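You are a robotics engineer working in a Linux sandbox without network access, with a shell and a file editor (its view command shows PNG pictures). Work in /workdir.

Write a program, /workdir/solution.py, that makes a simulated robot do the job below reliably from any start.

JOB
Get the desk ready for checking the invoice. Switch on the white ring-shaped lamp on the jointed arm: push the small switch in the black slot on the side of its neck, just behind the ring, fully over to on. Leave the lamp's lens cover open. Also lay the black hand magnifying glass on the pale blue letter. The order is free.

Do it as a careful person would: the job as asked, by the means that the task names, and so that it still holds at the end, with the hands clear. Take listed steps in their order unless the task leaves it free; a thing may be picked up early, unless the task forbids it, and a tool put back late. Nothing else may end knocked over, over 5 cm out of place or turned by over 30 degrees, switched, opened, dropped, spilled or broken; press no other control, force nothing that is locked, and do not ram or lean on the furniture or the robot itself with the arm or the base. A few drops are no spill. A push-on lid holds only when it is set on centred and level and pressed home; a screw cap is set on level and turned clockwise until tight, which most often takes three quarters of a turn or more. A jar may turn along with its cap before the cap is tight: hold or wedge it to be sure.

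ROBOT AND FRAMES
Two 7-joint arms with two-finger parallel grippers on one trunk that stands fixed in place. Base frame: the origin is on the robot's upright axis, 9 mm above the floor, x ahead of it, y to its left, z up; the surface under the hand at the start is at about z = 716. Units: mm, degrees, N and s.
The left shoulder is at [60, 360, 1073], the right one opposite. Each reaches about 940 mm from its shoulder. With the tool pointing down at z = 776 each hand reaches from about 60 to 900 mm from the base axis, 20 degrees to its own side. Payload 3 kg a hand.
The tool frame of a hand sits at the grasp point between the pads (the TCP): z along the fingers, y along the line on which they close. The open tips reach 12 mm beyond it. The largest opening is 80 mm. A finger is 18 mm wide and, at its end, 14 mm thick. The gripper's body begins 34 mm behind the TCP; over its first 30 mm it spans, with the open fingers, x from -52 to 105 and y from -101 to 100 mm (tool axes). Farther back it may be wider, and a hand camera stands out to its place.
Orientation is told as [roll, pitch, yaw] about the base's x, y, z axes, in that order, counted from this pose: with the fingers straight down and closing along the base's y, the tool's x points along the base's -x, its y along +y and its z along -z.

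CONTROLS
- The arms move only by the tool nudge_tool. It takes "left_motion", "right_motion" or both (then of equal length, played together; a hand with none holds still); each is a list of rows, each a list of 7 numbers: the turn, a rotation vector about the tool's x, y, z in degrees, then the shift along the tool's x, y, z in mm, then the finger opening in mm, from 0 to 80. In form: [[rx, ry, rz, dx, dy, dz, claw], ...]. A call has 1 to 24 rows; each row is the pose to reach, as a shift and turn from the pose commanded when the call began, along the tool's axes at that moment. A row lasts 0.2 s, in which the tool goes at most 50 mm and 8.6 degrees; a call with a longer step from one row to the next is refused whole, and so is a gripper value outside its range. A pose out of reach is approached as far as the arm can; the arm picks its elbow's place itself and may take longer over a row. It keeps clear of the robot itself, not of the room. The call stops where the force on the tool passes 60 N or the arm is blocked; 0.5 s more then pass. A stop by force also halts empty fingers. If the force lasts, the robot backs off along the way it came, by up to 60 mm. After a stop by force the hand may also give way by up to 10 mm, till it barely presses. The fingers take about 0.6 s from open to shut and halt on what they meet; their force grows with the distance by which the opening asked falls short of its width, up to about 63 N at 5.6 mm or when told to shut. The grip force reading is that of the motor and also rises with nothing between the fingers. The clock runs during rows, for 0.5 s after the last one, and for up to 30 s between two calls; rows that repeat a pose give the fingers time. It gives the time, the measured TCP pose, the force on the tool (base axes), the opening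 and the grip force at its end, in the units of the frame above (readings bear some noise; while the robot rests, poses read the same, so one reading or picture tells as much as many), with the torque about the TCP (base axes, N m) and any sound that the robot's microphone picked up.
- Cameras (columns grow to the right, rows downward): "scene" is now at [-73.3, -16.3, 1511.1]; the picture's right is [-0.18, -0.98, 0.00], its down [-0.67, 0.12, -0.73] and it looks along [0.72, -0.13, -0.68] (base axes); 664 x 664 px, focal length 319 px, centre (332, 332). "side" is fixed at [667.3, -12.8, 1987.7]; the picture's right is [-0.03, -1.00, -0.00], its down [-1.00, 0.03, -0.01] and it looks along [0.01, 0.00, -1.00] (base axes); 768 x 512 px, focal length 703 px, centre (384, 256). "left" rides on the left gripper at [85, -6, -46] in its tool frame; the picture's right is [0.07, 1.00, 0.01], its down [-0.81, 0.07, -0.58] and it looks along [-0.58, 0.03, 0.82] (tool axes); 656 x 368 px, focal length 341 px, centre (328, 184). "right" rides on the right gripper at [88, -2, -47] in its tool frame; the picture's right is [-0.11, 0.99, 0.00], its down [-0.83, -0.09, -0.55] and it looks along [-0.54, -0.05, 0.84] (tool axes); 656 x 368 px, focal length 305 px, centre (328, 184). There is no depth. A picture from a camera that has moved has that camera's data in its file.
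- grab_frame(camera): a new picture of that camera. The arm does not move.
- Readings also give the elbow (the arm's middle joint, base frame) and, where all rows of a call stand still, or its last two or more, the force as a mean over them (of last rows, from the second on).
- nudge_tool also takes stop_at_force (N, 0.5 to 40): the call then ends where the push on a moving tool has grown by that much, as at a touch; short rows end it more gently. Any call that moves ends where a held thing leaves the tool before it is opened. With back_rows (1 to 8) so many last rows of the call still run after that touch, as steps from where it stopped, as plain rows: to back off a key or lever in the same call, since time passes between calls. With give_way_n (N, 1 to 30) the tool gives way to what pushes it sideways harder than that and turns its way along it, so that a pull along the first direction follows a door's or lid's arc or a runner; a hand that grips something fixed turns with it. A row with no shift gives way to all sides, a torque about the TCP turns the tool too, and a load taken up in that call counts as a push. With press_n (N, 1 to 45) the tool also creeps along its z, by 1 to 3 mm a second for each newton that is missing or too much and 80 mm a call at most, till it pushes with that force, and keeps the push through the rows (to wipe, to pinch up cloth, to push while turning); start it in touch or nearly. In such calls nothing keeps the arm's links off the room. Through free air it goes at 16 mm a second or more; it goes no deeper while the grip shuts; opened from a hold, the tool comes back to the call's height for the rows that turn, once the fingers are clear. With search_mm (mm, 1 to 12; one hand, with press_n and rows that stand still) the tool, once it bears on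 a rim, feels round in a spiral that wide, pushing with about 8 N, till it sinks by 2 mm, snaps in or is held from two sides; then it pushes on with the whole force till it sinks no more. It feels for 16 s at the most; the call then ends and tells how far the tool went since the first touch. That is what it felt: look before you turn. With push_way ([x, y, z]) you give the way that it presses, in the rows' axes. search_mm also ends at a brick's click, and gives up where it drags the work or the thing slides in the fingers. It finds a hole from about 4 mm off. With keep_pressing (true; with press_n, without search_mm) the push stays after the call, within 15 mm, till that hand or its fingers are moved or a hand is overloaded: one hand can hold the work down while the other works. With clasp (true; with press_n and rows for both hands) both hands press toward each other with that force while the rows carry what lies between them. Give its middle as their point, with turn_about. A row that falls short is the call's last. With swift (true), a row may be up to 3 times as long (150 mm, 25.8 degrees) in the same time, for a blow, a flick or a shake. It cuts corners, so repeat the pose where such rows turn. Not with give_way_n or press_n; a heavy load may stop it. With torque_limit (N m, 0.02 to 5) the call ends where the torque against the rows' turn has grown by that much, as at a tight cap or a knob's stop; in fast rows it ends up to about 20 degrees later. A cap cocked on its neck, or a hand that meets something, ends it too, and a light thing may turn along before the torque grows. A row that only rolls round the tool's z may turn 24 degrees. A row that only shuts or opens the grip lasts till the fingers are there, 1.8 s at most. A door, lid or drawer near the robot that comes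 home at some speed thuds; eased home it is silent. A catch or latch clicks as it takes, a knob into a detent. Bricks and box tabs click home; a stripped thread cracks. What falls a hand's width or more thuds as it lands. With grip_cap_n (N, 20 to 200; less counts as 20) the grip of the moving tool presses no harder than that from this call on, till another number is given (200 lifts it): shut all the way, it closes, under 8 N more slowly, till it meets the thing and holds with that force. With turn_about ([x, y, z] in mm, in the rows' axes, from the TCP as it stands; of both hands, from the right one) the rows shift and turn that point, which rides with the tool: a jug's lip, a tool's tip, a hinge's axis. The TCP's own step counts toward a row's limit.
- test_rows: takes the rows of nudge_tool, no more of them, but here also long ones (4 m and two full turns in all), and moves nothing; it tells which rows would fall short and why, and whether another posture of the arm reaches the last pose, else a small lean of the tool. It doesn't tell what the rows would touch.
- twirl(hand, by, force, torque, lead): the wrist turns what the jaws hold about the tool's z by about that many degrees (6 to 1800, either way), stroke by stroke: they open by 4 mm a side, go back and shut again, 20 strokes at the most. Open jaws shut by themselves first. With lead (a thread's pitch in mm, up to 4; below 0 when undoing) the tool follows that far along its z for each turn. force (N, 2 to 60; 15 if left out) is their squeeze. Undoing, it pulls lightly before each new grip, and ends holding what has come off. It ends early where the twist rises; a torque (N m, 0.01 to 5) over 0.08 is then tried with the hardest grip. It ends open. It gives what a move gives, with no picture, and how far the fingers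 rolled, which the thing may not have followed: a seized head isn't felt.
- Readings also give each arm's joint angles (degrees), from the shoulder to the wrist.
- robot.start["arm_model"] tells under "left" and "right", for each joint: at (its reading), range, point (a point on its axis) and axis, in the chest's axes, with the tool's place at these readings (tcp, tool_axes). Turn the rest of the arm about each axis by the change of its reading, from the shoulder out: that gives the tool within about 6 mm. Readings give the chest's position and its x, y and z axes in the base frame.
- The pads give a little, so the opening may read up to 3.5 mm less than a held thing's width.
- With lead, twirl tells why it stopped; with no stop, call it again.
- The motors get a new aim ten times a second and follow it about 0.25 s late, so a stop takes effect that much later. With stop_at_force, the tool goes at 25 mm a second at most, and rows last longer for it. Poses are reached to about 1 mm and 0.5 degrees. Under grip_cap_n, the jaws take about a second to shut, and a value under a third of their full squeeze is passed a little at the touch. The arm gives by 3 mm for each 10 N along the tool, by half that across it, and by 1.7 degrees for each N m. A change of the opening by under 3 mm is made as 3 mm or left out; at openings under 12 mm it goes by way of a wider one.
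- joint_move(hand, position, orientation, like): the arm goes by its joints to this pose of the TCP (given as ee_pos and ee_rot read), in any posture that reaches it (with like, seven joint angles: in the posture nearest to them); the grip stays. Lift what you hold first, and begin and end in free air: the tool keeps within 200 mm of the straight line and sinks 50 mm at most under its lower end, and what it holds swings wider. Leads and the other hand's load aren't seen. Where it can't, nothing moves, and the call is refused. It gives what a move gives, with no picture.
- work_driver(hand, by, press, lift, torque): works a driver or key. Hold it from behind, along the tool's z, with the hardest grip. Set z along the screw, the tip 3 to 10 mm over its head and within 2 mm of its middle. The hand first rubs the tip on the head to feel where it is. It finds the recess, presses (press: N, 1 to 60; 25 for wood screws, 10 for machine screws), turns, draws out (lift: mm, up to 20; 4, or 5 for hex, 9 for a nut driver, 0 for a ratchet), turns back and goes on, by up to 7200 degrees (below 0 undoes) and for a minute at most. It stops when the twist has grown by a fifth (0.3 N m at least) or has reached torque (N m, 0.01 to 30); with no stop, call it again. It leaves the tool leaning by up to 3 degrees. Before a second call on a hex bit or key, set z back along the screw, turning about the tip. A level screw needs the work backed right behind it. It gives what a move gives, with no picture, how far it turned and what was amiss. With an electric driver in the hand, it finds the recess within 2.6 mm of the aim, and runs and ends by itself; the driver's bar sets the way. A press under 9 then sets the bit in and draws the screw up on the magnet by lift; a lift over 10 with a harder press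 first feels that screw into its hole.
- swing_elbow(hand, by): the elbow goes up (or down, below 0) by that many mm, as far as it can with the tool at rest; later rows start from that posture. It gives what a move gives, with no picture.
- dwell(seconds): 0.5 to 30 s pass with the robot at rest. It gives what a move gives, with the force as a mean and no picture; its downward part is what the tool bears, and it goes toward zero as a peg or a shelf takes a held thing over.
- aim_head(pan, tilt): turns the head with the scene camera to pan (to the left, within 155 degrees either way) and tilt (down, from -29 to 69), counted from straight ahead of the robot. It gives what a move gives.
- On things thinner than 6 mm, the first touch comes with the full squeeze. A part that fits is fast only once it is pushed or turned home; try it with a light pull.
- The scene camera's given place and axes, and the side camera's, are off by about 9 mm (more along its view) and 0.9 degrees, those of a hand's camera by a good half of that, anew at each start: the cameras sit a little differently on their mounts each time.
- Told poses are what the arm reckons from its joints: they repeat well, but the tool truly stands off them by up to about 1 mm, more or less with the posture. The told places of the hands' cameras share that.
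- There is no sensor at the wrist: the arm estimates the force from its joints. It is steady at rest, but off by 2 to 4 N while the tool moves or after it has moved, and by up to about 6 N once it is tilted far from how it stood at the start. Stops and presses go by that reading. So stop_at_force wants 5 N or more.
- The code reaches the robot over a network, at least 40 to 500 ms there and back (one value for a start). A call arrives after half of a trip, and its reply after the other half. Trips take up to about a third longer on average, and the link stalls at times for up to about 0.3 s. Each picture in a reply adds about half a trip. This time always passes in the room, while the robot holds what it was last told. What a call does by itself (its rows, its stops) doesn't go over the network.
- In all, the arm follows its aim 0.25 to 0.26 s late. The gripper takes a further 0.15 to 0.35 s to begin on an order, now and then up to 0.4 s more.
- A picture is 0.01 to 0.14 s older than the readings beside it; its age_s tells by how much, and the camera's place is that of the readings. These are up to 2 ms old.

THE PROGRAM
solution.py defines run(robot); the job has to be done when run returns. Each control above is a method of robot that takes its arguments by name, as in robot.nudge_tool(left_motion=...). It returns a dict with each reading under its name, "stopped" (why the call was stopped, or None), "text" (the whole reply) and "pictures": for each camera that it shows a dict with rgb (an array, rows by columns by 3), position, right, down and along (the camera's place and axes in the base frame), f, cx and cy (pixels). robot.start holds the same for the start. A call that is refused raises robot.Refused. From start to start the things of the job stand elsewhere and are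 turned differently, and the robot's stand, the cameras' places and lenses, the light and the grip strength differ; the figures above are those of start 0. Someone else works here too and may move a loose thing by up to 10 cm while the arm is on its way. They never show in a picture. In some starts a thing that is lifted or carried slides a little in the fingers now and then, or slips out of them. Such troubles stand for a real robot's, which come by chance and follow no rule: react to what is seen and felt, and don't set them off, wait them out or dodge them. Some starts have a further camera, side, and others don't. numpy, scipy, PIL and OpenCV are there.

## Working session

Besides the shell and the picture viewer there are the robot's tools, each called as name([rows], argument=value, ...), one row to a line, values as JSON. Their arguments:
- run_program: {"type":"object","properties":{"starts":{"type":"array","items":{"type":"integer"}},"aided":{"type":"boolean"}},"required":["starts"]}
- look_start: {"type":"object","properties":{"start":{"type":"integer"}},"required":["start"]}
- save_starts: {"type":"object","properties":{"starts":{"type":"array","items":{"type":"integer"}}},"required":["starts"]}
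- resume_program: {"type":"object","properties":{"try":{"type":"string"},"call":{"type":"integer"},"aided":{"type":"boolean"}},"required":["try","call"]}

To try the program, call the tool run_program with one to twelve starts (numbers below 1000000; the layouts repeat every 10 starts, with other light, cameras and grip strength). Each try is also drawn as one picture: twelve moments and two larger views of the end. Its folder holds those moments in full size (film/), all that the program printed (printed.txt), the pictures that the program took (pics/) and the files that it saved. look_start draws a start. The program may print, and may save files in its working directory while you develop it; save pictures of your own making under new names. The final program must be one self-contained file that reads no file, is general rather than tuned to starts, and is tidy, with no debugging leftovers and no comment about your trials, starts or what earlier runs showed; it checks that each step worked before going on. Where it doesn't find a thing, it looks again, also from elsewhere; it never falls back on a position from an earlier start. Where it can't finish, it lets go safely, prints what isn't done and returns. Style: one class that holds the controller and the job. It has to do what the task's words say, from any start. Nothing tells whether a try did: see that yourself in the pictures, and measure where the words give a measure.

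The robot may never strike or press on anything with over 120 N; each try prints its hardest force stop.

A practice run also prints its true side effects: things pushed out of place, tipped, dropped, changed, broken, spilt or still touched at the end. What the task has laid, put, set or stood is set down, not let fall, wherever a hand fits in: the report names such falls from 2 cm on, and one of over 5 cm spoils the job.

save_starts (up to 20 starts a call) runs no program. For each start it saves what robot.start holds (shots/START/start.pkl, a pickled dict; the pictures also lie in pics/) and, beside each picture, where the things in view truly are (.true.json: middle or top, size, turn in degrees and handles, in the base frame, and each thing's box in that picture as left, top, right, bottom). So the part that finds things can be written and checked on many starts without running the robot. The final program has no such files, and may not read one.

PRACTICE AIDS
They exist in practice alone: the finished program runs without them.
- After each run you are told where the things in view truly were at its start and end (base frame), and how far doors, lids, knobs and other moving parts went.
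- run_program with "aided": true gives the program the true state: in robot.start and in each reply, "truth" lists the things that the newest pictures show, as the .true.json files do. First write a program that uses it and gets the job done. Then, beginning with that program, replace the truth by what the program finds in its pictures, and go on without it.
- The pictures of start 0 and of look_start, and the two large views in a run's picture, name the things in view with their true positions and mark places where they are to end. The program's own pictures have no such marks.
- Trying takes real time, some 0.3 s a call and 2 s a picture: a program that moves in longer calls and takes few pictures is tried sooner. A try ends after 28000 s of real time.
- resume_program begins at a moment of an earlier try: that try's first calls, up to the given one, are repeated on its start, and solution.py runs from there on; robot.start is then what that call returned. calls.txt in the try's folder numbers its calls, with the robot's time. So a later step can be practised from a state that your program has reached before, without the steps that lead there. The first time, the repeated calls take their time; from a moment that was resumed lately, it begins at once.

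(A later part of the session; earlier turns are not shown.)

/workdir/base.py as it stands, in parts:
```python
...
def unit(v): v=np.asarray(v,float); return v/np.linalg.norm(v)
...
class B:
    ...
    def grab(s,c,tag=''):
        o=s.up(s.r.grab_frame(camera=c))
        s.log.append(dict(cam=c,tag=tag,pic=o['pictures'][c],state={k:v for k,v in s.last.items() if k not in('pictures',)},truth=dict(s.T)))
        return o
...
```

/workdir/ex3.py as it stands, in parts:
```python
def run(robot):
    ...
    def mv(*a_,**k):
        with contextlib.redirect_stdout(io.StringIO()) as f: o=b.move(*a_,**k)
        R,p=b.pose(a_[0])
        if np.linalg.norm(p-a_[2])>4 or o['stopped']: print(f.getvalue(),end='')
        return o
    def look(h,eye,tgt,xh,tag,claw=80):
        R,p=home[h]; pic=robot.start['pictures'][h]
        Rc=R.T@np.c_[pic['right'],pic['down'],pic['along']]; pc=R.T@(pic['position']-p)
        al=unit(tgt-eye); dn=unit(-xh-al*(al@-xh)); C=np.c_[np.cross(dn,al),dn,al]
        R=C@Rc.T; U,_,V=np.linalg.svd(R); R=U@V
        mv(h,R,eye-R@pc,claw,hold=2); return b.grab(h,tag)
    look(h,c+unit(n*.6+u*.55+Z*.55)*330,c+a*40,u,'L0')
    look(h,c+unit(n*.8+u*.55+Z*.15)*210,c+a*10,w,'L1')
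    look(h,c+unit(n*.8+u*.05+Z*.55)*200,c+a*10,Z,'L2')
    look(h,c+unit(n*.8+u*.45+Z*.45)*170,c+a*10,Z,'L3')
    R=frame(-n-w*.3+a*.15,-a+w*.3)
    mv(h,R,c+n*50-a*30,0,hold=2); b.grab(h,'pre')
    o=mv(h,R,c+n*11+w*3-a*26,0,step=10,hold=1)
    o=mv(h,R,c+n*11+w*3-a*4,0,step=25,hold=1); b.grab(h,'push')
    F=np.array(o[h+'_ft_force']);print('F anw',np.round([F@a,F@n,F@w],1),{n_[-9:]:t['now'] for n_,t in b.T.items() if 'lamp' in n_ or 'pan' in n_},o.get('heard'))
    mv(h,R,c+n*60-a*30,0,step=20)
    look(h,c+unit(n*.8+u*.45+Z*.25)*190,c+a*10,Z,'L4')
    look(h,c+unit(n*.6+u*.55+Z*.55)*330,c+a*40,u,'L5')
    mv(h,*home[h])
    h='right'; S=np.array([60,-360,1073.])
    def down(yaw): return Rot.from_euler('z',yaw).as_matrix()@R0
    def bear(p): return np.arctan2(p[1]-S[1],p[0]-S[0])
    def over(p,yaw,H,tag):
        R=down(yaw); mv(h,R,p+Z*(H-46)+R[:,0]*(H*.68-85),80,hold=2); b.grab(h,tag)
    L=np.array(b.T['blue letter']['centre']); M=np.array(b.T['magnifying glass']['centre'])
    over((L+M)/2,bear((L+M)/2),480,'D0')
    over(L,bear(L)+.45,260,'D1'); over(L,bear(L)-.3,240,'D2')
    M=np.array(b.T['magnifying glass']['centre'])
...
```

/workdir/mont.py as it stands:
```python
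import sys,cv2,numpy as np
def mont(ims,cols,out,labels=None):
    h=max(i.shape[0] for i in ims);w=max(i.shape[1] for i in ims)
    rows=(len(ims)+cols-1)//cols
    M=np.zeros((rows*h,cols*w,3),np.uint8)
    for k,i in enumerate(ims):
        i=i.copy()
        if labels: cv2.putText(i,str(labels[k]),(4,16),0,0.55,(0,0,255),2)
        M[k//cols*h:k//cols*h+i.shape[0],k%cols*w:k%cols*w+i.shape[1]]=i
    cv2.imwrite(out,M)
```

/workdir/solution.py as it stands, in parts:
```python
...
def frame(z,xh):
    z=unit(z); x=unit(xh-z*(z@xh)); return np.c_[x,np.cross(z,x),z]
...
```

run_program(starts=[8,1,2,3], aided=true)

```text
start 8: the program ran to its end; ended at 26 s after 21 calls; force stops 0; side effects: none; picture: runs/005_start8/film.png
truly, at the start (base frame, mm): magnifier lamp switch middle [900.0, 68.0, 1082.0], slid to 0.0 (shut 0.0, open 14.0); magnifying glass middle [579.0, -380.0, 731.0], turned -148.0 degrees; blue letter middle [806.0, -308.0, 725.0], turned -94.0 degrees; magnifier lamp lens cover middle [826.0, -19.0, 1073.0], turned to 104.4 degrees (shut 0.0, open 110.0); magnifier lamp head middle [873.0, 12.0, 971.0], turned to 10.0 degrees (shut -80.0, open 40.0)
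truly, at the end (base frame, mm): magnifier lamp switch middle [892.0, 60.0, 1054.0], slid to 14.0 (shut 0.0, open 14.0); magnifying glass middle [579.0, -380.0, 731.0], turned -148.0 degrees; blue letter middle [808.0, -307.0, 725.0], turned -92.0 degrees; magnifier lamp lens cover middle [824.0, -24.0, 1056.0], turned to 104.2 degrees (shut 0.0, open 110.0); magnifier lamp head middle [872.0, 8.0, 955.0], turned to 9.5 degrees (shut -80.0, open 40.0); letter scale pan middle [841.0, 55.0, 829.0], slid to 52.0 (shut -2.0, open 52.0); magnifier lamp upper arm middle [1038.0, 118.0, 1158.0], turned to -15.0 degrees (shut -15.0, open 85.0); letter scale middle [845.0, 55.0, 761.0], turned -94.0 degrees; computer mouse middle [732.0, 320.0, 744.0], turned -44.0 degrees; mouse mat middle [717.0, 311.0, 723.0], turned -62.0 degrees; brown packet middle [1002.0, 3.0, 732.0], turned -92.0 degrees; cream letter middle [821.0, -121.0, 724.0], turned -90.0 degrees; desk pad middle [934.0, -136.0, 720.0], turned -94.0 degrees
truly, parts that move: magnifier lamp switch slides from 0 (shut) to 14 (open) mm: 0 at the start, 0 to 14 on the way, 14 at the end; magnifier lamp lens cover turns from 0 (shut) to 110 (open) degrees: 104.4 at the start, 104.2 to 104.4 on the way, 104.2 at the end; magnifier lamp head turns from -80 (shut) to 40 (open) degrees: 10 at the start, 9.5 to 10 on the way, 9.5 at the end; magnifier lamp upper arm turns from -15 (shut) to 85 (open) degrees: -15 at the start, -15 to -15 on the way, -15 at the end; letter scale pan slides from -2 (shut) to 52 (open) mm: 35.4 at the start, 35.4 to 52 on the way, 52 at the end; radio power switch slides from 0 (shut) to 14 (open) mm: 0 at the start, 0 to 0 on the way, 0 at the end; radio volume dial turns from 0 (shut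) to 240 (open) degrees: 0 at the start, 0 to 0 on the way, 0 at the end; magnifier lamp lower arm turns from -5 (shut) to 60 (open) degrees: 55 at the start, 55 to 56.6 on the way, 56.6 at the end
 -10:6 -4:6 0:9 2:13 4:18 6:20 8:10 [('heard', 'click')]
t 24.5 left err [-1.2 -3.5 -5.3] 0.6 F [1.5, -1.6, -1.6] w 0.0 q [1.6, 39.7, 18.8, 75.5, 91.9, 24.6, 77.6] None []

start 1: the program ran to its end; ended at 26 s after 20 calls; force stops 0; side effects: none; picture: runs/005_start1/film.png
truly, at the start (base frame, mm): magnifier lamp switch middle [875.0, 113.0, 1087.0], slid to 0.0 (shut 0.0, open 14.0); magnifying glass middle [667.0, -386.0, 737.0], turned 98.0 degrees; blue letter middle [808.0, -316.0, 730.0], turned -7.0 degrees
truly, at the end (base frame, mm): magnifier lamp switch middle [868.0, 105.0, 1060.0], slid to 14.0 (shut 0.0, open 14.0); magnifying glass middle [667.0, -386.0, 737.0], turned 98.0 degrees; blue letter middle [809.0, -315.0, 730.0], turned -6.0 degrees; magnifier lamp lens cover middle [806.0, 16.0, 1062.0], turned to 104.7 degrees (shut 0.0, open 110.0); magnifier lamp head middle [852.0, 51.0, 961.0], turned to 9.8 degrees (shut -80.0, open 40.0); letter scale pan middle [814.0, 99.0, 834.0], slid to 52.0 (shut -2.0, open 52.0); magnifier lamp upper arm middle [1010.0, 173.0, 1164.0], turned to -15.0 degrees (shut -15.0, open 85.0); letter scale middle [816.0, 98.0, 767.0], turned -89.0 degrees; computer mouse middle [690.0, 353.0, 749.0], turned -39.0 degrees; mouse mat middle [675.0, 343.0, 729.0], turned -57.0 degrees; brown packet middle [984.0, 57.0, 737.0], turned -89.0 degrees; cream letter middle [804.0, -81.0, 729.0], turned -85.0 degrees; desk pad middle [922.0, -89.0, 726.0], turned -90.0 degrees
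truly, parts that move: magnifier lamp switch slides from 0 (shut) to 14 (open) mm: 0 at the start, 0 to 14 on the way, 14 at the end; magnifier lamp lens cover turns from 0 (shut) to 110 (open) degrees: 104.9 at the start, 104.7 to 104.9 on the way, 104.7 at the end; magnifier lamp head turns from -80 (shut) to 40 (open) degrees: 10 at the start, 9.8 to 10 on the way, 9.8 at the end; magnifier lamp upper arm turns from -15 (shut) to 85 (open) degrees: -15 at the start, -15 to -15 on the way, -15 at the end; letter scale pan slides from -2 (shut) to 52 (open) mm: 35.9 at the start, 35.9 to 52 on the way, 52 at the end; radio power switch slides from 0 (shut) to 14 (open) mm: 0 at the start, 0 to 0 on the way, 0 at the end; radio volume dial turns from 0 (shut) to 240 (open) degrees: 0 at the start, 0 to 0 on the way, 0 at the end; magnifier lamp lower arm turns from -5 (shut) to 60 (open) degrees: 55 at the start, 55 to 56.5 on the way, 56.5 at the end
t 22.9 left err [-2.6 -3.2 -5.7] 0.8 F [2.0, 4.3, 5.6] w 0.0 q [-10.8, 44.1, 40.8, 77.9, 94.3, 10.2, 64.0] None []
 -10:5 -4:7 0:9 2:13 4:19 6:7 [('heard', 'click')]

start 2: the program ran to its end; ended at 23 s after 15 calls; force stops 0; side effects: none; picture: runs/005_start2/film.png
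truly, at the start (base frame, mm): magnifier lamp switch middle [801.0, 269.0, 1079.0], slid to 0.0 (shut 0.0, open 14.0); magnifying glass middle [533.0, -310.0, 729.0], turned 1.0 degrees; blue letter middle [765.0, -128.0, 722.0], turned -92.0 degrees; magnifier lamp lens cover middle [740.0, 171.0, 1070.0], turned to 103.6 degrees (shut 0.0, open 110.0); magnifier lamp upper arm middle [934.0, 344.0, 1166.0], turned to -15.0 degrees (shut -15.0, open 85.0); magnifier lamp head middle [783.0, 208.0, 969.0], turned to 10.0 degrees (shut -80.0, open 40.0); letter scale pan middle [740.0, 247.0, 843.0], slid to 35.9 (shut -2.0, open 52.0)
truly, at the end (base frame, mm): magnifier lamp switch middle [797.0, 264.0, 1067.0], slid to 14.0 (shut 0.0, open 14.0); magnifying glass middle [533.0, -310.0, 729.0], turned 1.0 degrees; blue letter middle [766.0, -128.0, 722.0], turned -91.0 degrees; magnifier lamp lens cover middle [741.0, 170.0, 1070.0], turned to 103.6 degrees (shut 0.0, open 110.0); magnifier lamp head middle [783.0, 208.0, 968.0], turned to 10.0 degrees (shut -80.0, open 40.0); letter scale pan middle [740.0, 247.0, 843.0], slid to 36.1 (shut -2.0, open 52.0); magnifier lamp upper arm middle [935.0, 344.0, 1166.0], turned to -15.0 degrees (shut -15.0, open 85.0); letter scale middle [744.0, 247.0, 759.0], turned -85.0 degrees; computer mouse middle [598.0, 493.0, 740.0], turned -35.0 degrees; mouse mat middle [584.0, 482.0, 721.0], turned -53.0 degrees; brown packet middle [913.0, 219.0, 729.0], turned -85.0 degrees; cream letter middle [746.0, 69.0, 722.0], turned -81.0 degrees; desk pad middle [860.0, 70.0, 718.0], turned -85.0 degrees; radio power switch middle [1071.0, 457.0, 865.0], slid to 0.0 (shut 0.0, open 14.0)
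truly, parts that move: magnifier lamp switch slides from 0 (shut) to 14 (open) mm: 0 at the start, 0 to 14 on the way, 14 at the end; magnifier lamp lens cover turns from 0 (shut) to 110 (open) degrees: 103.6 at the start, 103.6 to 103.6 on the way, 103.6 at the end; magnifier lamp upper arm turns from -15 (shut) to 85 (open) degrees: -15 at the start, -15 to -15 on the way, -15 at the end; magnifier lamp head turns from -80 (shut) to 40 (open) degrees: 10 at the start, 10 to 10 on the way, 10 at the end; letter scale pan slides from -2 (shut) to 52 (open) mm: 35.9 at the start, 35.9 to 36.1 on the way, 36.1 at the end; radio power switch slides from 0 (shut) to 14 (open) mm: 0 at the start, 0 to 0 on the way, 0 at the end; radio volume dial turns from 0 (shut) to 240 (open) degrees: 0 at the start, 0 to 0 on the way, 0 at the end; magnifier lamp lower arm turns from -5 (shut) to 60 (open) degrees: 55 at the start, 55 to 55 on the way, 55 at the end
 -10:-1 [('heard', 'click')]

start 3: the program ran to its end; ended at 21 s after 16 calls; force stops 0; side effects: none; picture: runs/005_start3/film.png
truly, at the start (base frame, mm): magnifier lamp switch middle [815.0, 272.0, 1089.0], slid to 0.0 (shut 0.0, open 14.0); magnifying glass middle [565.0, 26.0, 738.0], turned -82.0 degrees; blue letter middle [780.0, -110.0, 732.0], turned -89.0 degrees; magnifier lamp lens cover middle [751.0, 171.0, 1074.0], turned to 98.2 degrees (shut 0.0, open 110.0)
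truly, at the end (base frame, mm): magnifier lamp switch middle [809.0, 270.0, 1075.0], slid to 14.0 (shut 0.0, open 14.0); magnifying glass middle [565.0, 26.0, 738.0], turned -82.0 degrees; blue letter middle [781.0, -109.0, 732.0], turned -89.0 degrees; magnifier lamp lens cover middle [749.0, 174.0, 1073.0], turned to 98.2 degrees (shut 0.0, open 110.0); magnifier lamp head middle [794.0, 214.0, 977.0], turned to 10.0 degrees (shut -80.0, open 40.0); letter scale pan middle [758.0, 251.0, 852.0], slid to 36.1 (shut -2.0, open 52.0); magnifier lamp upper arm middle [947.0, 349.0, 1175.0], turned to -15.0 degrees (shut -15.0, open 85.0); letter scale middle [761.0, 251.0, 768.0], turned -85.0 degrees; computer mouse middle [612.0, 497.0, 751.0], turned -35.0 degrees; mouse mat middle [598.0, 486.0, 730.0], turned -53.0 degrees; brown packet middle [924.0, 222.0, 739.0], turned -85.0 degrees; cream letter middle [764.0, 73.0, 731.0], turned -81.0 degrees; desk pad middle [875.0, 73.0, 727.0], turned -85.0 degrees; radio power switch middle [1085.0, 460.0, 874.0], slid to 0.0 (shut 0.0, open 14.0)
truly, parts that move: magnifier lamp switch slides from 0 (shut) to 14 (open) mm: 0 at the start, 0 to 14 on the way, 14 at the end; magnifier lamp lens cover turns from 0 (shut) to 110 (open) degrees: 98.2 at the start, 98.2 to 98.2 on the way, 98.2 at the end; magnifier lamp upper arm turns from -15 (shut) to 85 (open) degrees: -15 at the start, -15 to -15 on the way, -15 at the end; magnifier lamp head turns from -80 (shut) to 40 (open) degrees: 10 at the start, 10 to 10 on the way, 10 at the end; letter scale pan slides from -2 (shut) to 52 (open) mm: 35.4 at the start, 35.4 to 36.1 on the way, 36.1 at the end; radio power switch slides from 0 (shut) to 14 (open) mm: 0 at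 the start, 0 to 0 on the way, 0 at the end; radio volume dial turns from 0 (shut) to 240 (open) degrees: 0 at the start, 0 to 0 on the way, 0 at the end; magnifier lamp lower arm turns from -5 (shut) to 60 (open) degrees: 55 at the start, 55 to 55 on the way, 55 at the end
 -10:3 -4:6 [('heard', 'click')]
```

```bash
cd /workdir && rm -rf runs/004_start4/pics
cat > dl.py <<'E'
import pickle,cv2,numpy as np,json,glob
from scipy.spatial.transform import Rotation as Rot
R0=np.diag([-1.,1,-1]); Z=np.array([0,0,1.])
def load(r):
    L=pickle.load(open(f'runs/{r}/log.pkl','rb'))
    for e in L:
        if e['pic']['rgb'].ndim!=3: e['pic']['rgb']=cv2.imdecode(e['pic']['rgb'],1)
        h=e['cam']
        if h in('left','right'):
            e['R']=Rot.from_euler('xyz',e['state'][h+'_ee_rot'],degrees=True).as_matrix()@R0; e['p']=np.array(e['state'][h+'_ee_pos'])
    return L
def shot(s):
    d=pickle.load(open(f'shots/{s}/start.pkl','rb')); T={}
    for f in glob.glob(f'shots/{s}/pics/*.true.json'):
        for t in json.load(open(f))['things']: T[t['name']]=t
    return d,T
def lamp_truth(T):
    cv=T.get('magnifier lamp lens cover'); sw=T.get('magnifier lamp switch')
    if cv: n=np.array(cv['axis']); n/=np.linalg.norm(n); u=np.cross(Z,n)
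    else: u=np.array([*sw['axis'][:2],0]); u/=np.linalg.norm(u)
    if sw: c=np.array(sw['centre'])-sw['now']*(.453*u-.8915*Z)
    else: c=np.array(cv['pivot'])-56.8*u+32.2*n+54*Z
    return np.r_[c,np.degrees(np.arctan2(u[1],u[0]))%360,27.]
def axes(yaw,tilt):
    y,t=np.radians([yaw,tilt]); u=np.array([np.cos(y),np.sin(y),0])
    return np.c_[np.sin(t)*u-np.cos(t)*Z,np.cross(u,Z),np.cos(t)*u+np.sin(t)*Z]
E
cat > ba.py <<'E'
# hand-eye error of each practice run by bundle adjustment on natural features (offline only)
from dl import *
from scipy.optimize import least_squares
import itertools,sys
def cam(e,x):
    p=e['pic']; C=np.c_[p['right'],p['down'],p['along']]
    return C@Rot.from_rotvec(x[3:6],degrees=True).as_matrix(),p['position']+C@x[:3]
def calib(L):
    sift=cv2.SIFT_create(1500,contrastThreshold=.02); F=[]
    for e in L:
        k,d=sift.detectAndCompute(cv2.cvtColor(e['pic']['rgb'],cv2.COLOR_RGB2GRAY),None); F.append((np.array([q.pt for q in k])-.25,d))
    def rays(e,pt,x):
        C,o=cam(e,x); p=e['pic']; d=np.c_[(pt+.5-[p['cx'],p['cy']])/(p['f']*(1+x[6]/100)),np.ones(len(pt))]@C.T
        return o,d/np.linalg.norm(d,axis=1)[:,None]
    def epi(i,j,a,b,x):
        o1,d1=rays(L[i],a,x);o2,d2=rays(L[j],b,x); t=o2-o1; t/=np.linalg.norm(t)
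        n1=np.cross(t,d1);n2=np.cross(t,d2)
        return 320*(n1*d2).sum(1)/np.sqrt((n1**2).sum(1)+(n2**2).sum(1))
    P=[]
    for i,j in itertools.combinations(range(len(L)),2):
        if np.linalg.norm(L[i]['p']-L[j]['p'])<20: continue
        m=[a for a,b in cv2.BFMatcher().knnMatch(F[i][1],F[j][1],k=2) if a.distance<.72*b.distance]
        if len(m)<5: continue
        a=F[i][0][[k.queryIdx for k in m]];b=F[j][0][[k.trainIdx for k in m]]
        ok=abs(epi(i,j,a,b,np.zeros(7)))<12; P.append((i,j,a[ok],b[ok]))
    f=lambda x:np.r_[np.concatenate([epi(*p,x) for p in P]),x/[10,10,10,1,1,1,.01]]
    x=np.zeros(7)
    for s in(3,1,.5): r=least_squares(f,x,loss='cauchy',f_scale=s); x=r.x
    return x,len(r.fun),np.median(abs(r.fun))
if __name__=='__main__':
    out={}
    for r in ['002_start0','003_start0','004_start0','003_start5','004_start8','005_start8','005_start1','005_start2','005_start3']:
        L=[e for e in load(r) if e['cam']=='left'][:7]
        x,n,m=calib(L); out[r]=x; print(r,np.round(x,2),n,round(m,2))
    pickle.dump(out,open('cal.pkl','wb'))
E
python3 ba.py
cat > ov.py <<'E'
from ba import *
from mont import mont
cal=pickle.load(open('cal.pkl','rb'))
ims=[]
L=load('004_start0'); x=cal['002_start0']; L2=load('002_start0')
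def rect(e,o,e1,e2,r1,r2,s):
    t=lamp_truth(e['truth']); A=axes(*t[3:]); C,eye=cam(e,x); p=e['pic']
    g1,g2=np.meshgrid(np.arange(*r1,1/s),np.arange(*r2,1/s))
    P=(np.array(o)+g1[...,None]*e1+g2[...,None]*e2)@A.T+t[:3]; q=(P-eye)@C
    uv=(q[...,:2]/q[...,2:]*p['f']+[p['cx']-.5,p['cy']-.5]).astype('f4')
    im=cv2.remap(p['rgb'][:,:,::-1].copy(),uv,None,cv2.INTER_CUBIC)
    st=10 if s>3 else 20
    for i in range(r1[0],r1[1],st):
        for j in range(r2[0],r2[1],st): cv2.circle(im,(int((i-r1[0])*s),int((j-r2[0])*s)),2 if i==0 or j==0 else 1,(0,0,255),-1)
    return im
I=np.eye(3)
for e in (L[1],L[3],L2[3]): ims.append(rect(e,[0,-5,0],I[0],-I[2],(-70,50),(-80,30),5))
ims.append(rect(L2[3],[0,-32,0],I[0],-I[2],(-60,240),(-140,100),2))
for e in (L[0],L[1]): ims.append(rect(e,[139,-32,20],I[0],I[1],(-140,140),(-120,140),2))
mont(ims,3,'v/a.png')
E
python3 ov.py
```

```text
002_start0 [-4.54 -6.59 -2.15 -0.4   0.01 -0.16  0.  ] 831 0.44
003_start0 [-1.85 -3.79 -0.94 -0.13 -0.25 -0.32  0.  ] 898 0.28
004_start0 [-5.09 -4.2   2.07 -0.15  0.08 -0.07  0.  ] 1080 0.25
003_start5 [ 1.18  0.5  14.16  0.45  0.11  0.26  0.  ] 896 0.32
004_start8 [ 0.17 -2.84 -7.26 -0.16 -0.49 -0.5  -0.  ] 1111 0.42
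005_start8 [-1.44 -2.74 -7.21 -0.17 -0.38 -0.52 -0.  ] 506 0.42
005_start1 [-2.82 -3.52 -7.1  -0.34 -0.19 -0.06 -0.  ] 391 0.45
005_start2 [-3.91 -2.83  4.26  0.37  0.28 -0.41 -0.  ] 510 0.4
005_start3 [-0.06 -4.21 -3.52 -0.4  -0.07 -0.25  0.  ] 330 0.47
```

View /workdir/v/a.png

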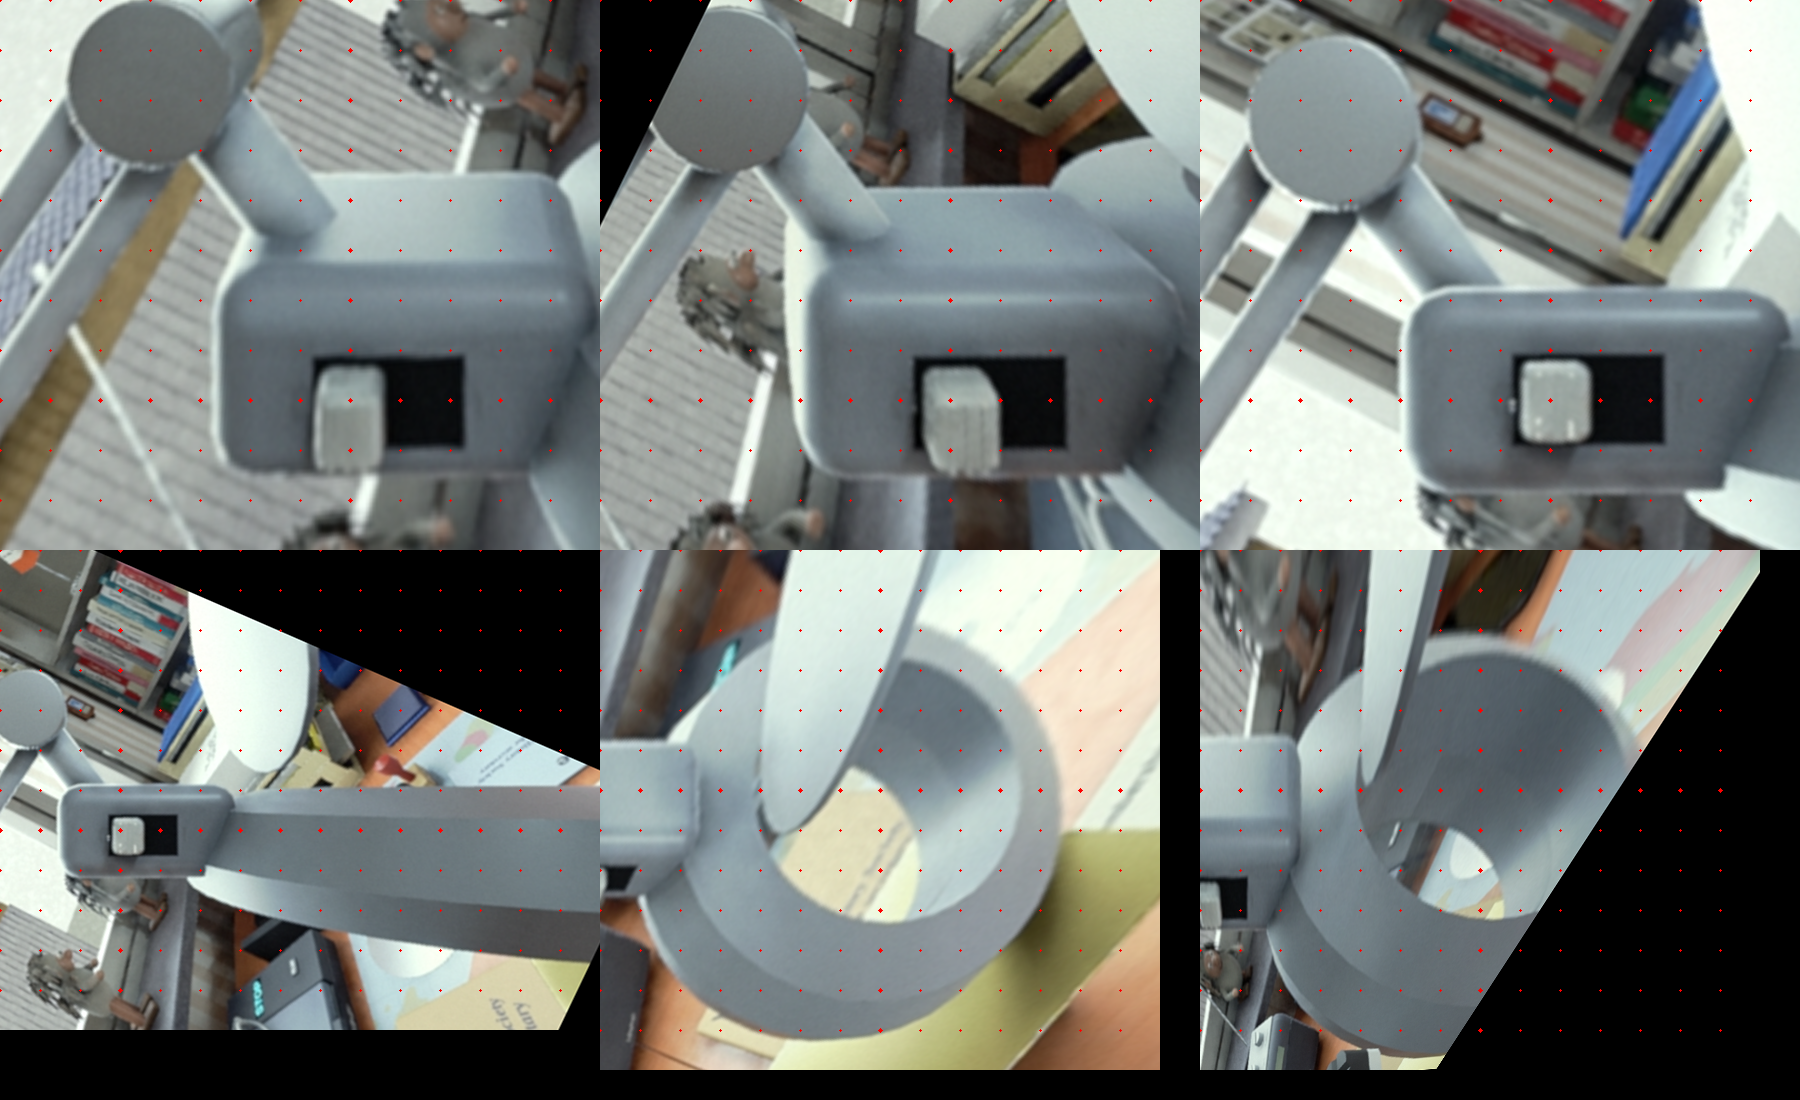

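```bash
cd /workdir && cat > dims.py <<'E'
from ba import *
from mont import mont
cal=pickle.load(open('cal.pkl','rb'))
runs=['002_start0','004_start0','003_start5','005_start8','005_start1','005_start2','005_start3']
D=dict(nf=-5,sl=15,sw=9,ka=-43.9,kw=57.1,kn=-12,kr=16.5,ca=142,cn=-32,r1=66,w1=22,r2=97,w2=8,r3=98,w3=-13,r5=66,w5=-22)
names=list(D)
def model(d):
    E=[]
    def line(p,q,n,g): p=np.array(p,float);q=np.array(q,float); t=np.linspace(0,1,n)[:,None]; E.append((p+t*(q-p),np.tile((q-p)/np.linalg.norm(q-p),(n,1)),np.full(n,g)))
    def arc(c,e1,e2,r,a0,a1,n,g):
        t=np.radians(np.linspace(a0,a1,n))[:,None]; I=np.eye(3); E.append((np.array(c)+r*(np.cos(t)*I[e1]+np.sin(t)*I[e2]),-np.sin(t)*I[e1]+np.cos(t)*I[e2],np.full(n,g)))
    nf=d['nf']; sl=d['sl']; sw=d['sw']
    line([7+sl,nf,-7],[7+sl,nf,7],10,0); line([10,nf,sw],[20,nf,sw],8,0); line([14,nf,-sw],[20,nf,-sw],6,0)
    arc([d['ka'],d['kn'],d['kw']],0,2,d['kr'],0,350,36,1)
    arc([d['ca'],d['cn'],d['w1']],0,1,d['r1'],-70,160,36,2)
    arc([d['ca'],d['cn'],d['w2']],0,1,d['r2'],-10,155,30,3)
    arc([d['ca'],d['cn'],d['w3']],0,1,d['r3'],60,155,24,4)
    arc([d['ca'],d['cn'],d['w5']],0,1,d['r5'],-70,-10,12,5)
    return [np.concatenate(k) for k in zip(*E)]
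def proj(e,x,t,P):
    C,eye=cam(e,x); p=e['pic']; q=(P@axes(*t[3:]).T+t[:3]-eye)@C
    return q[:,:2]/q[:,2:]*p['f']+[p['cx']-.5,p['cy']-.5]
V=[[e for e in load(r) if e['cam']=='left'][:{'002':6,'003':3}.get(r[:3],4)] for r in runs]
T0=[lamp_truth(v[0]['truth']) for v in V]
X=np.r_[list(D.values()),np.concatenate([np.r_[t,cal[r][:6]] for t,r in zip(T0,runs)])]; nd=len(D); X0=X.copy()
for rng in(8,6,4,3,2):
    P,Tn,G=model(dict(zip(names,X))); obs=[]
    for k,v in enumerate(V):
        y=X[nd+11*k:nd+11*k+11]
        for e in v:
            uv=proj(e,y[5:],y[:5],P); t=proj(e,y[5:],y[:5],P+.1*Tn)-uv; t/=np.linalg.norm(t,axis=1)[:,None]; n=t[:,::-1]*[1,-1]
            s=np.arange(-rng-1,rng+1.01,.25); im=cv2.GaussianBlur(e['pic']['rgb'].astype('f4'),(0,0),.7)
            pr=cv2.remap(im,(uv[:,None]+s[:,None]*n[:,None]).astype('f4'),None,cv2.INTER_CUBIC,borderMode=cv2.BORDER_REPLICATE)
            g=np.linalg.norm(pr[:,8:]-pr[:,:-8],axis=2); j=g.argmax(1); ok=(g.max(1)>6)&(j>0)&(j<g.shape[1]-1)&(uv>3).all(1)&(uv<[652,364]).all(1)
            obs.append((k,e,ok,n[ok],(uv+s[4:-4][j,None]*n)[ok]))
    def f(X):
        P=model(dict(zip(names,X)))[0]; r=[(X[:nd]-X0[:nd])/20,[(X[1]-15)*30]]
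        for k,e,ok,n,q in obs:
            y=X[nd+11*k:nd+11*k+11]; r.append(((proj(e,y[5:],y[:5],P[ok])-q)*n).sum(1))
        for k,t in enumerate(T0): r.append((X[nd+11*k:nd+11*k+5]-t)/4)
        return np.concatenate(r)
    res=least_squares(f,X,loss='cauchy',f_scale=max(.5,rng/6),max_nfev=25); X=res.x
print(dict(zip(names,np.round(X,1).tolist())),np.median(abs(res.fun)))
for k,t in enumerate(T0):
    y=X[nd+11*k:nd+11*k+11]; print(runs[k],np.round((y[:3]-t[:3])@axes(*t[3:]),1),np.round(y[3:5]-t[3:],1),np.round(y[5:],1))
ims=[];P=model(dict(zip(names,X)))[0]
for k,i in((1,0),(3,1),(4,2),(5,3)):
    y=X[nd+11*k:nd+11*k+11]; e=V[k][i]; im=e['pic']['rgb'][:,:,::-1].copy()
    for q in proj(e,y[5:],y[:5],P): cv2.circle(im,(int(q[0]*16),int(q[1]*16)),14,(0,0,255),-1,cv2.LINE_AA,4)
    ims.append(im)
mont(ims,2,'v/a.png')
E
time python3 dims.py
```

```text
{'nf': -3.2, 'sl': 15.0, 'sw': 8.8, 'ka': -43.7, 'kw': 56.8, 'kn': -17.4, 'kr': 17.6, 'ca': 139.7, 'cn': -31.4, 'r1': 65.6, 'w1': 19.9, 'r2': 99.4, 'w2': 9.9, 'r3': 93.9, 'w3': -18.8, 'r5': 62.3, 'w5': -26.0} 0.2532479888004382
002_start0 [ 4.   1.4 -1.2] [0.3 0.4] [ 1.4 -6.2  2.1 -0.2 -0.5 -0.4]
004_start0 [ 0.4 -0.5 -0.1] [ 0.4 -0. ] [-4.3 -5.7  3.3 -0.3 -0.1 -0.1]
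003_start5 [0.7 1.1 0.8] [0.1 0.5] [ 1.1 -1.6  9.7  0.4  0.3  0.1]
005_start8 [ 0.5  0.1 -0.9] [-0.   0.1] [-1.5 -2.5 -7.4 -0.1 -0.4 -0.6]
005_start1 [ 0.7 -0.3 -0.5] [-0.   0.2] [-4.3 -2.8 -4.1 -0.4 -0.1 -0.2]
005_start2 [-0.6 -2.2  1. ] [0.  0.2] [-4.4 -2.7  4.   0.3  0.4 -0.4]
005_start3 [-1.8  0.1  1.1] [0.6 0.1] [-0.6 -5.1 -2.4 -0.8 -0.1  0.1]
real	0m13.352s
user	0m19.979s
sys	0m0.072s
```

View /workdir/v/a.png

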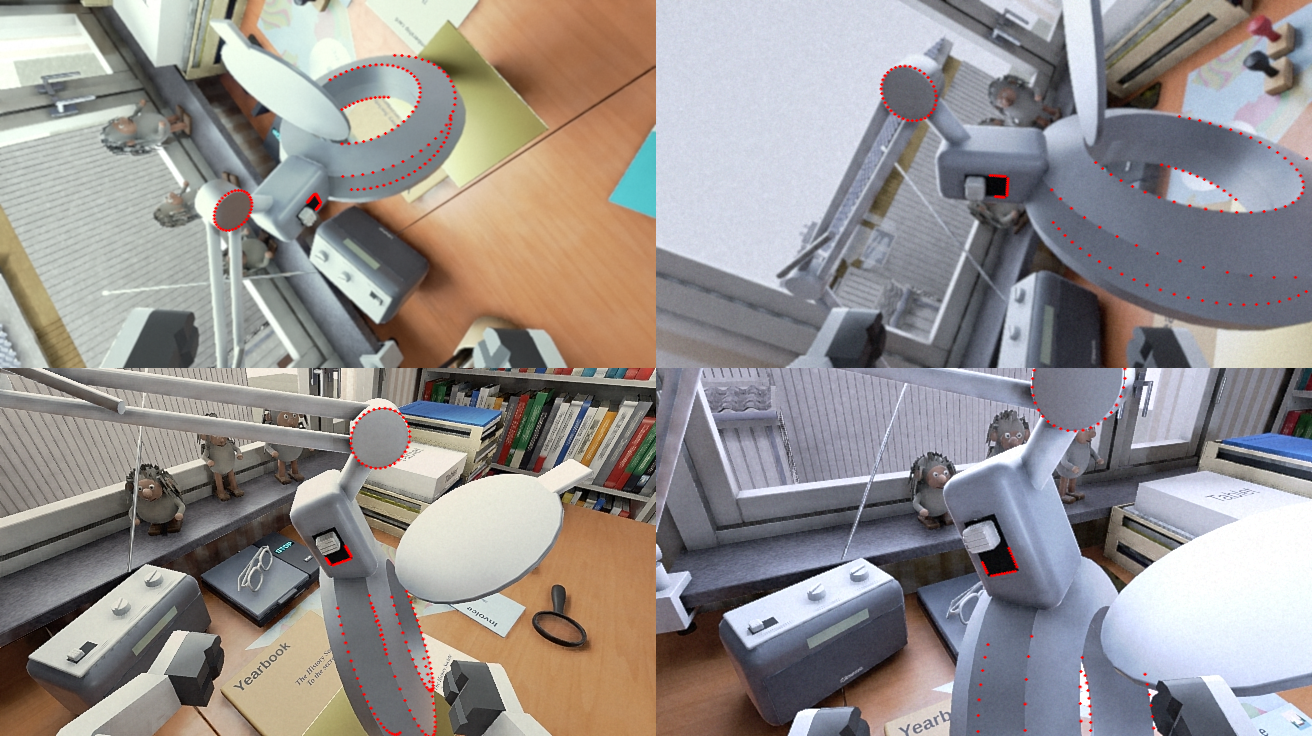

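```bash
cd /workdir && cat > fing.py <<'E'
from ba import *
from mont import mont
X={'004_start0':[-4.3,-5.7,3.3,-.3,-.1,-.1],'005_start8':[-1.5,-2.5,-7.4,-.1,-.4,-.6],'005_start1':[-4.3,-2.8,-4.1,-.4,-.1,-.2],'005_start2':[-4.4,-2.7,4,.3,.4,-.4],'003_start5':[1.1,-1.6,9.7,.4,.3,.1]}
ims=[]
for r,x in X.items():
    L=load(r); x=np.array(x); row=[]
    for e,Y in((L[0],60),(L[4],20)):
        C,eye=cam(e,x); p=e['pic']; s=8
        gy,gz=np.meshgrid(np.arange(-Y,Y,1/s),np.arange(20,-14,-1/s))
        q=(np.dstack([gy*0+9,gy,gz])@e['R'].T+e['p']-eye)@C
        im=cv2.remap(p['rgb'][:,:,::-1].copy(),(q[...,:2]/q[...,2:]*p['f']+[p['cx']-.5,p['cy']-.5]).astype('f4'),None,cv2.INTER_CUBIC)
        w=e['state']['left_width']/2
        for y in(w,w+10,w+14):
            for sg in(1,-1):
                for z in(12,0,-10): cv2.circle(im,(int((sg*y+Y)*s),int((20-z)*s)),2,(0,0,255),-1)
        row.append(im)
    ims.append(np.hstack(row))
mont(ims[:4],1,'v/a.png')
E
python3 fing.py
```

```text
(no output)
```

View /workdir/v/a.png

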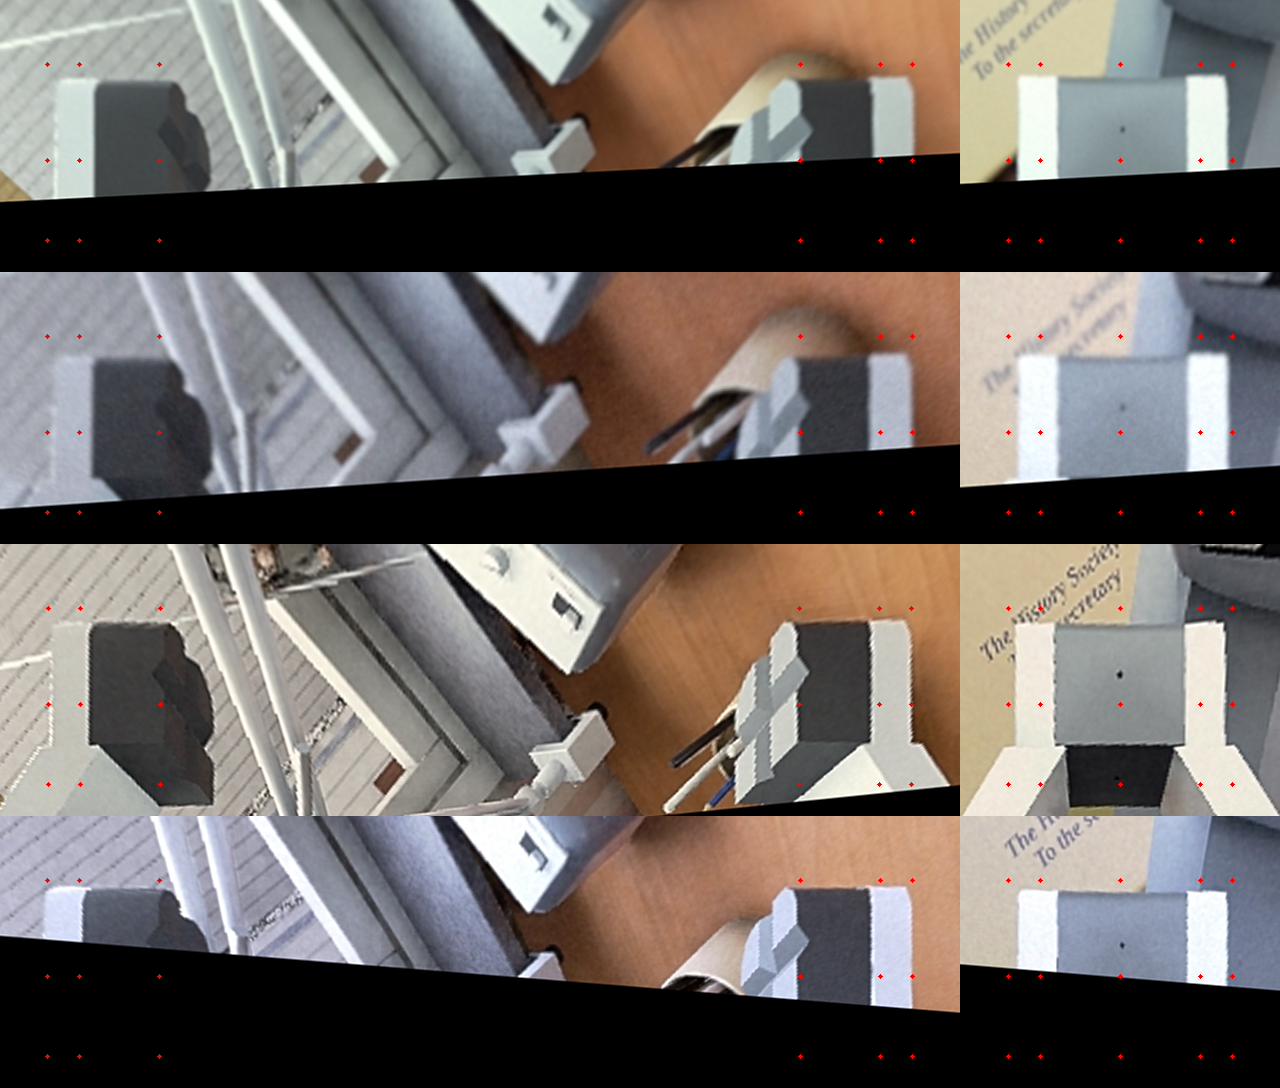

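```bash
cd /workdir
python3 - <<'E'
s=open('/workdir/ex3.py').read()
s=s.replace("""    look(h,c+unit(n*.6+u*.55+Z*.55)*330,c+a*40,u,'L0')""","""    def park(k):
        sg=1 if k=='left' else -1; y=sg*.7
        mv(k,Rot.from_euler('z',y).as_matrix()@R0,np.array([60+400*np.cos(y),sg*360+400*np.sin(y),1300]))
    park('left' if h=='right' else 'right')
    look(h,c+unit(n*.6+u*.55+Z*.55)*370,c+a*40,u,'L0')""")
s=s.replace("R=frame(-n-w*.3+a*.15,-a+w*.3)","R=frame(-n,-a)")
s=s.replace("""    o=mv(h,R,c+n*11+w*3-a*26,0,step=10,hold=1)
    o=mv(h,R,c+n*11+w*3-a*4,0,step=25,hold=1); b.grab(h,'push')
    F=np.array(o[h+'_ft_force']);print('F anw',np.round([F@a,F@n,F@w],1),{n_[-9:]:t['now'] for n_,t in b.T.items() if 'lamp' in n_ or 'pan' in n_},o.get('heard'))
""","""    o=mv(h,R,c+n*11.5-a*26,0,step=10,hold=1); s=''
    for k in [-10,-4,0]+list(range(2,24,2)):
        o=mv(h,R,c+n*11.5+a*k,0,step=3,hold=1)
        F=np.array(o[h+'_ft_force']); s+=f' {k}:{-F@a:.0f}'
        if 'click' in o['text']: break
    print(s,o[h+'_joint angles']); mv(h,R,c+n*11.5+a*(k-12),0,step=5)
""")
s=s.replace("    mv(h,*home[h])\n","    mv(h,*home[h]); park('left'); b.grab('scene','S')\n")
s=s.replace("if np.linalg.norm(p-a_[2])>4 or o['stopped']:","if (np.linalg.norm(p-a_[2])>8 or o['stopped']) and 'stop_at_force' not in k:")
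open('/workdir/ex5.py','w').write(s)
E
cat base.py ex5.py > solution.py; grep -n "while" solution.py
```

```text
(no output)
```

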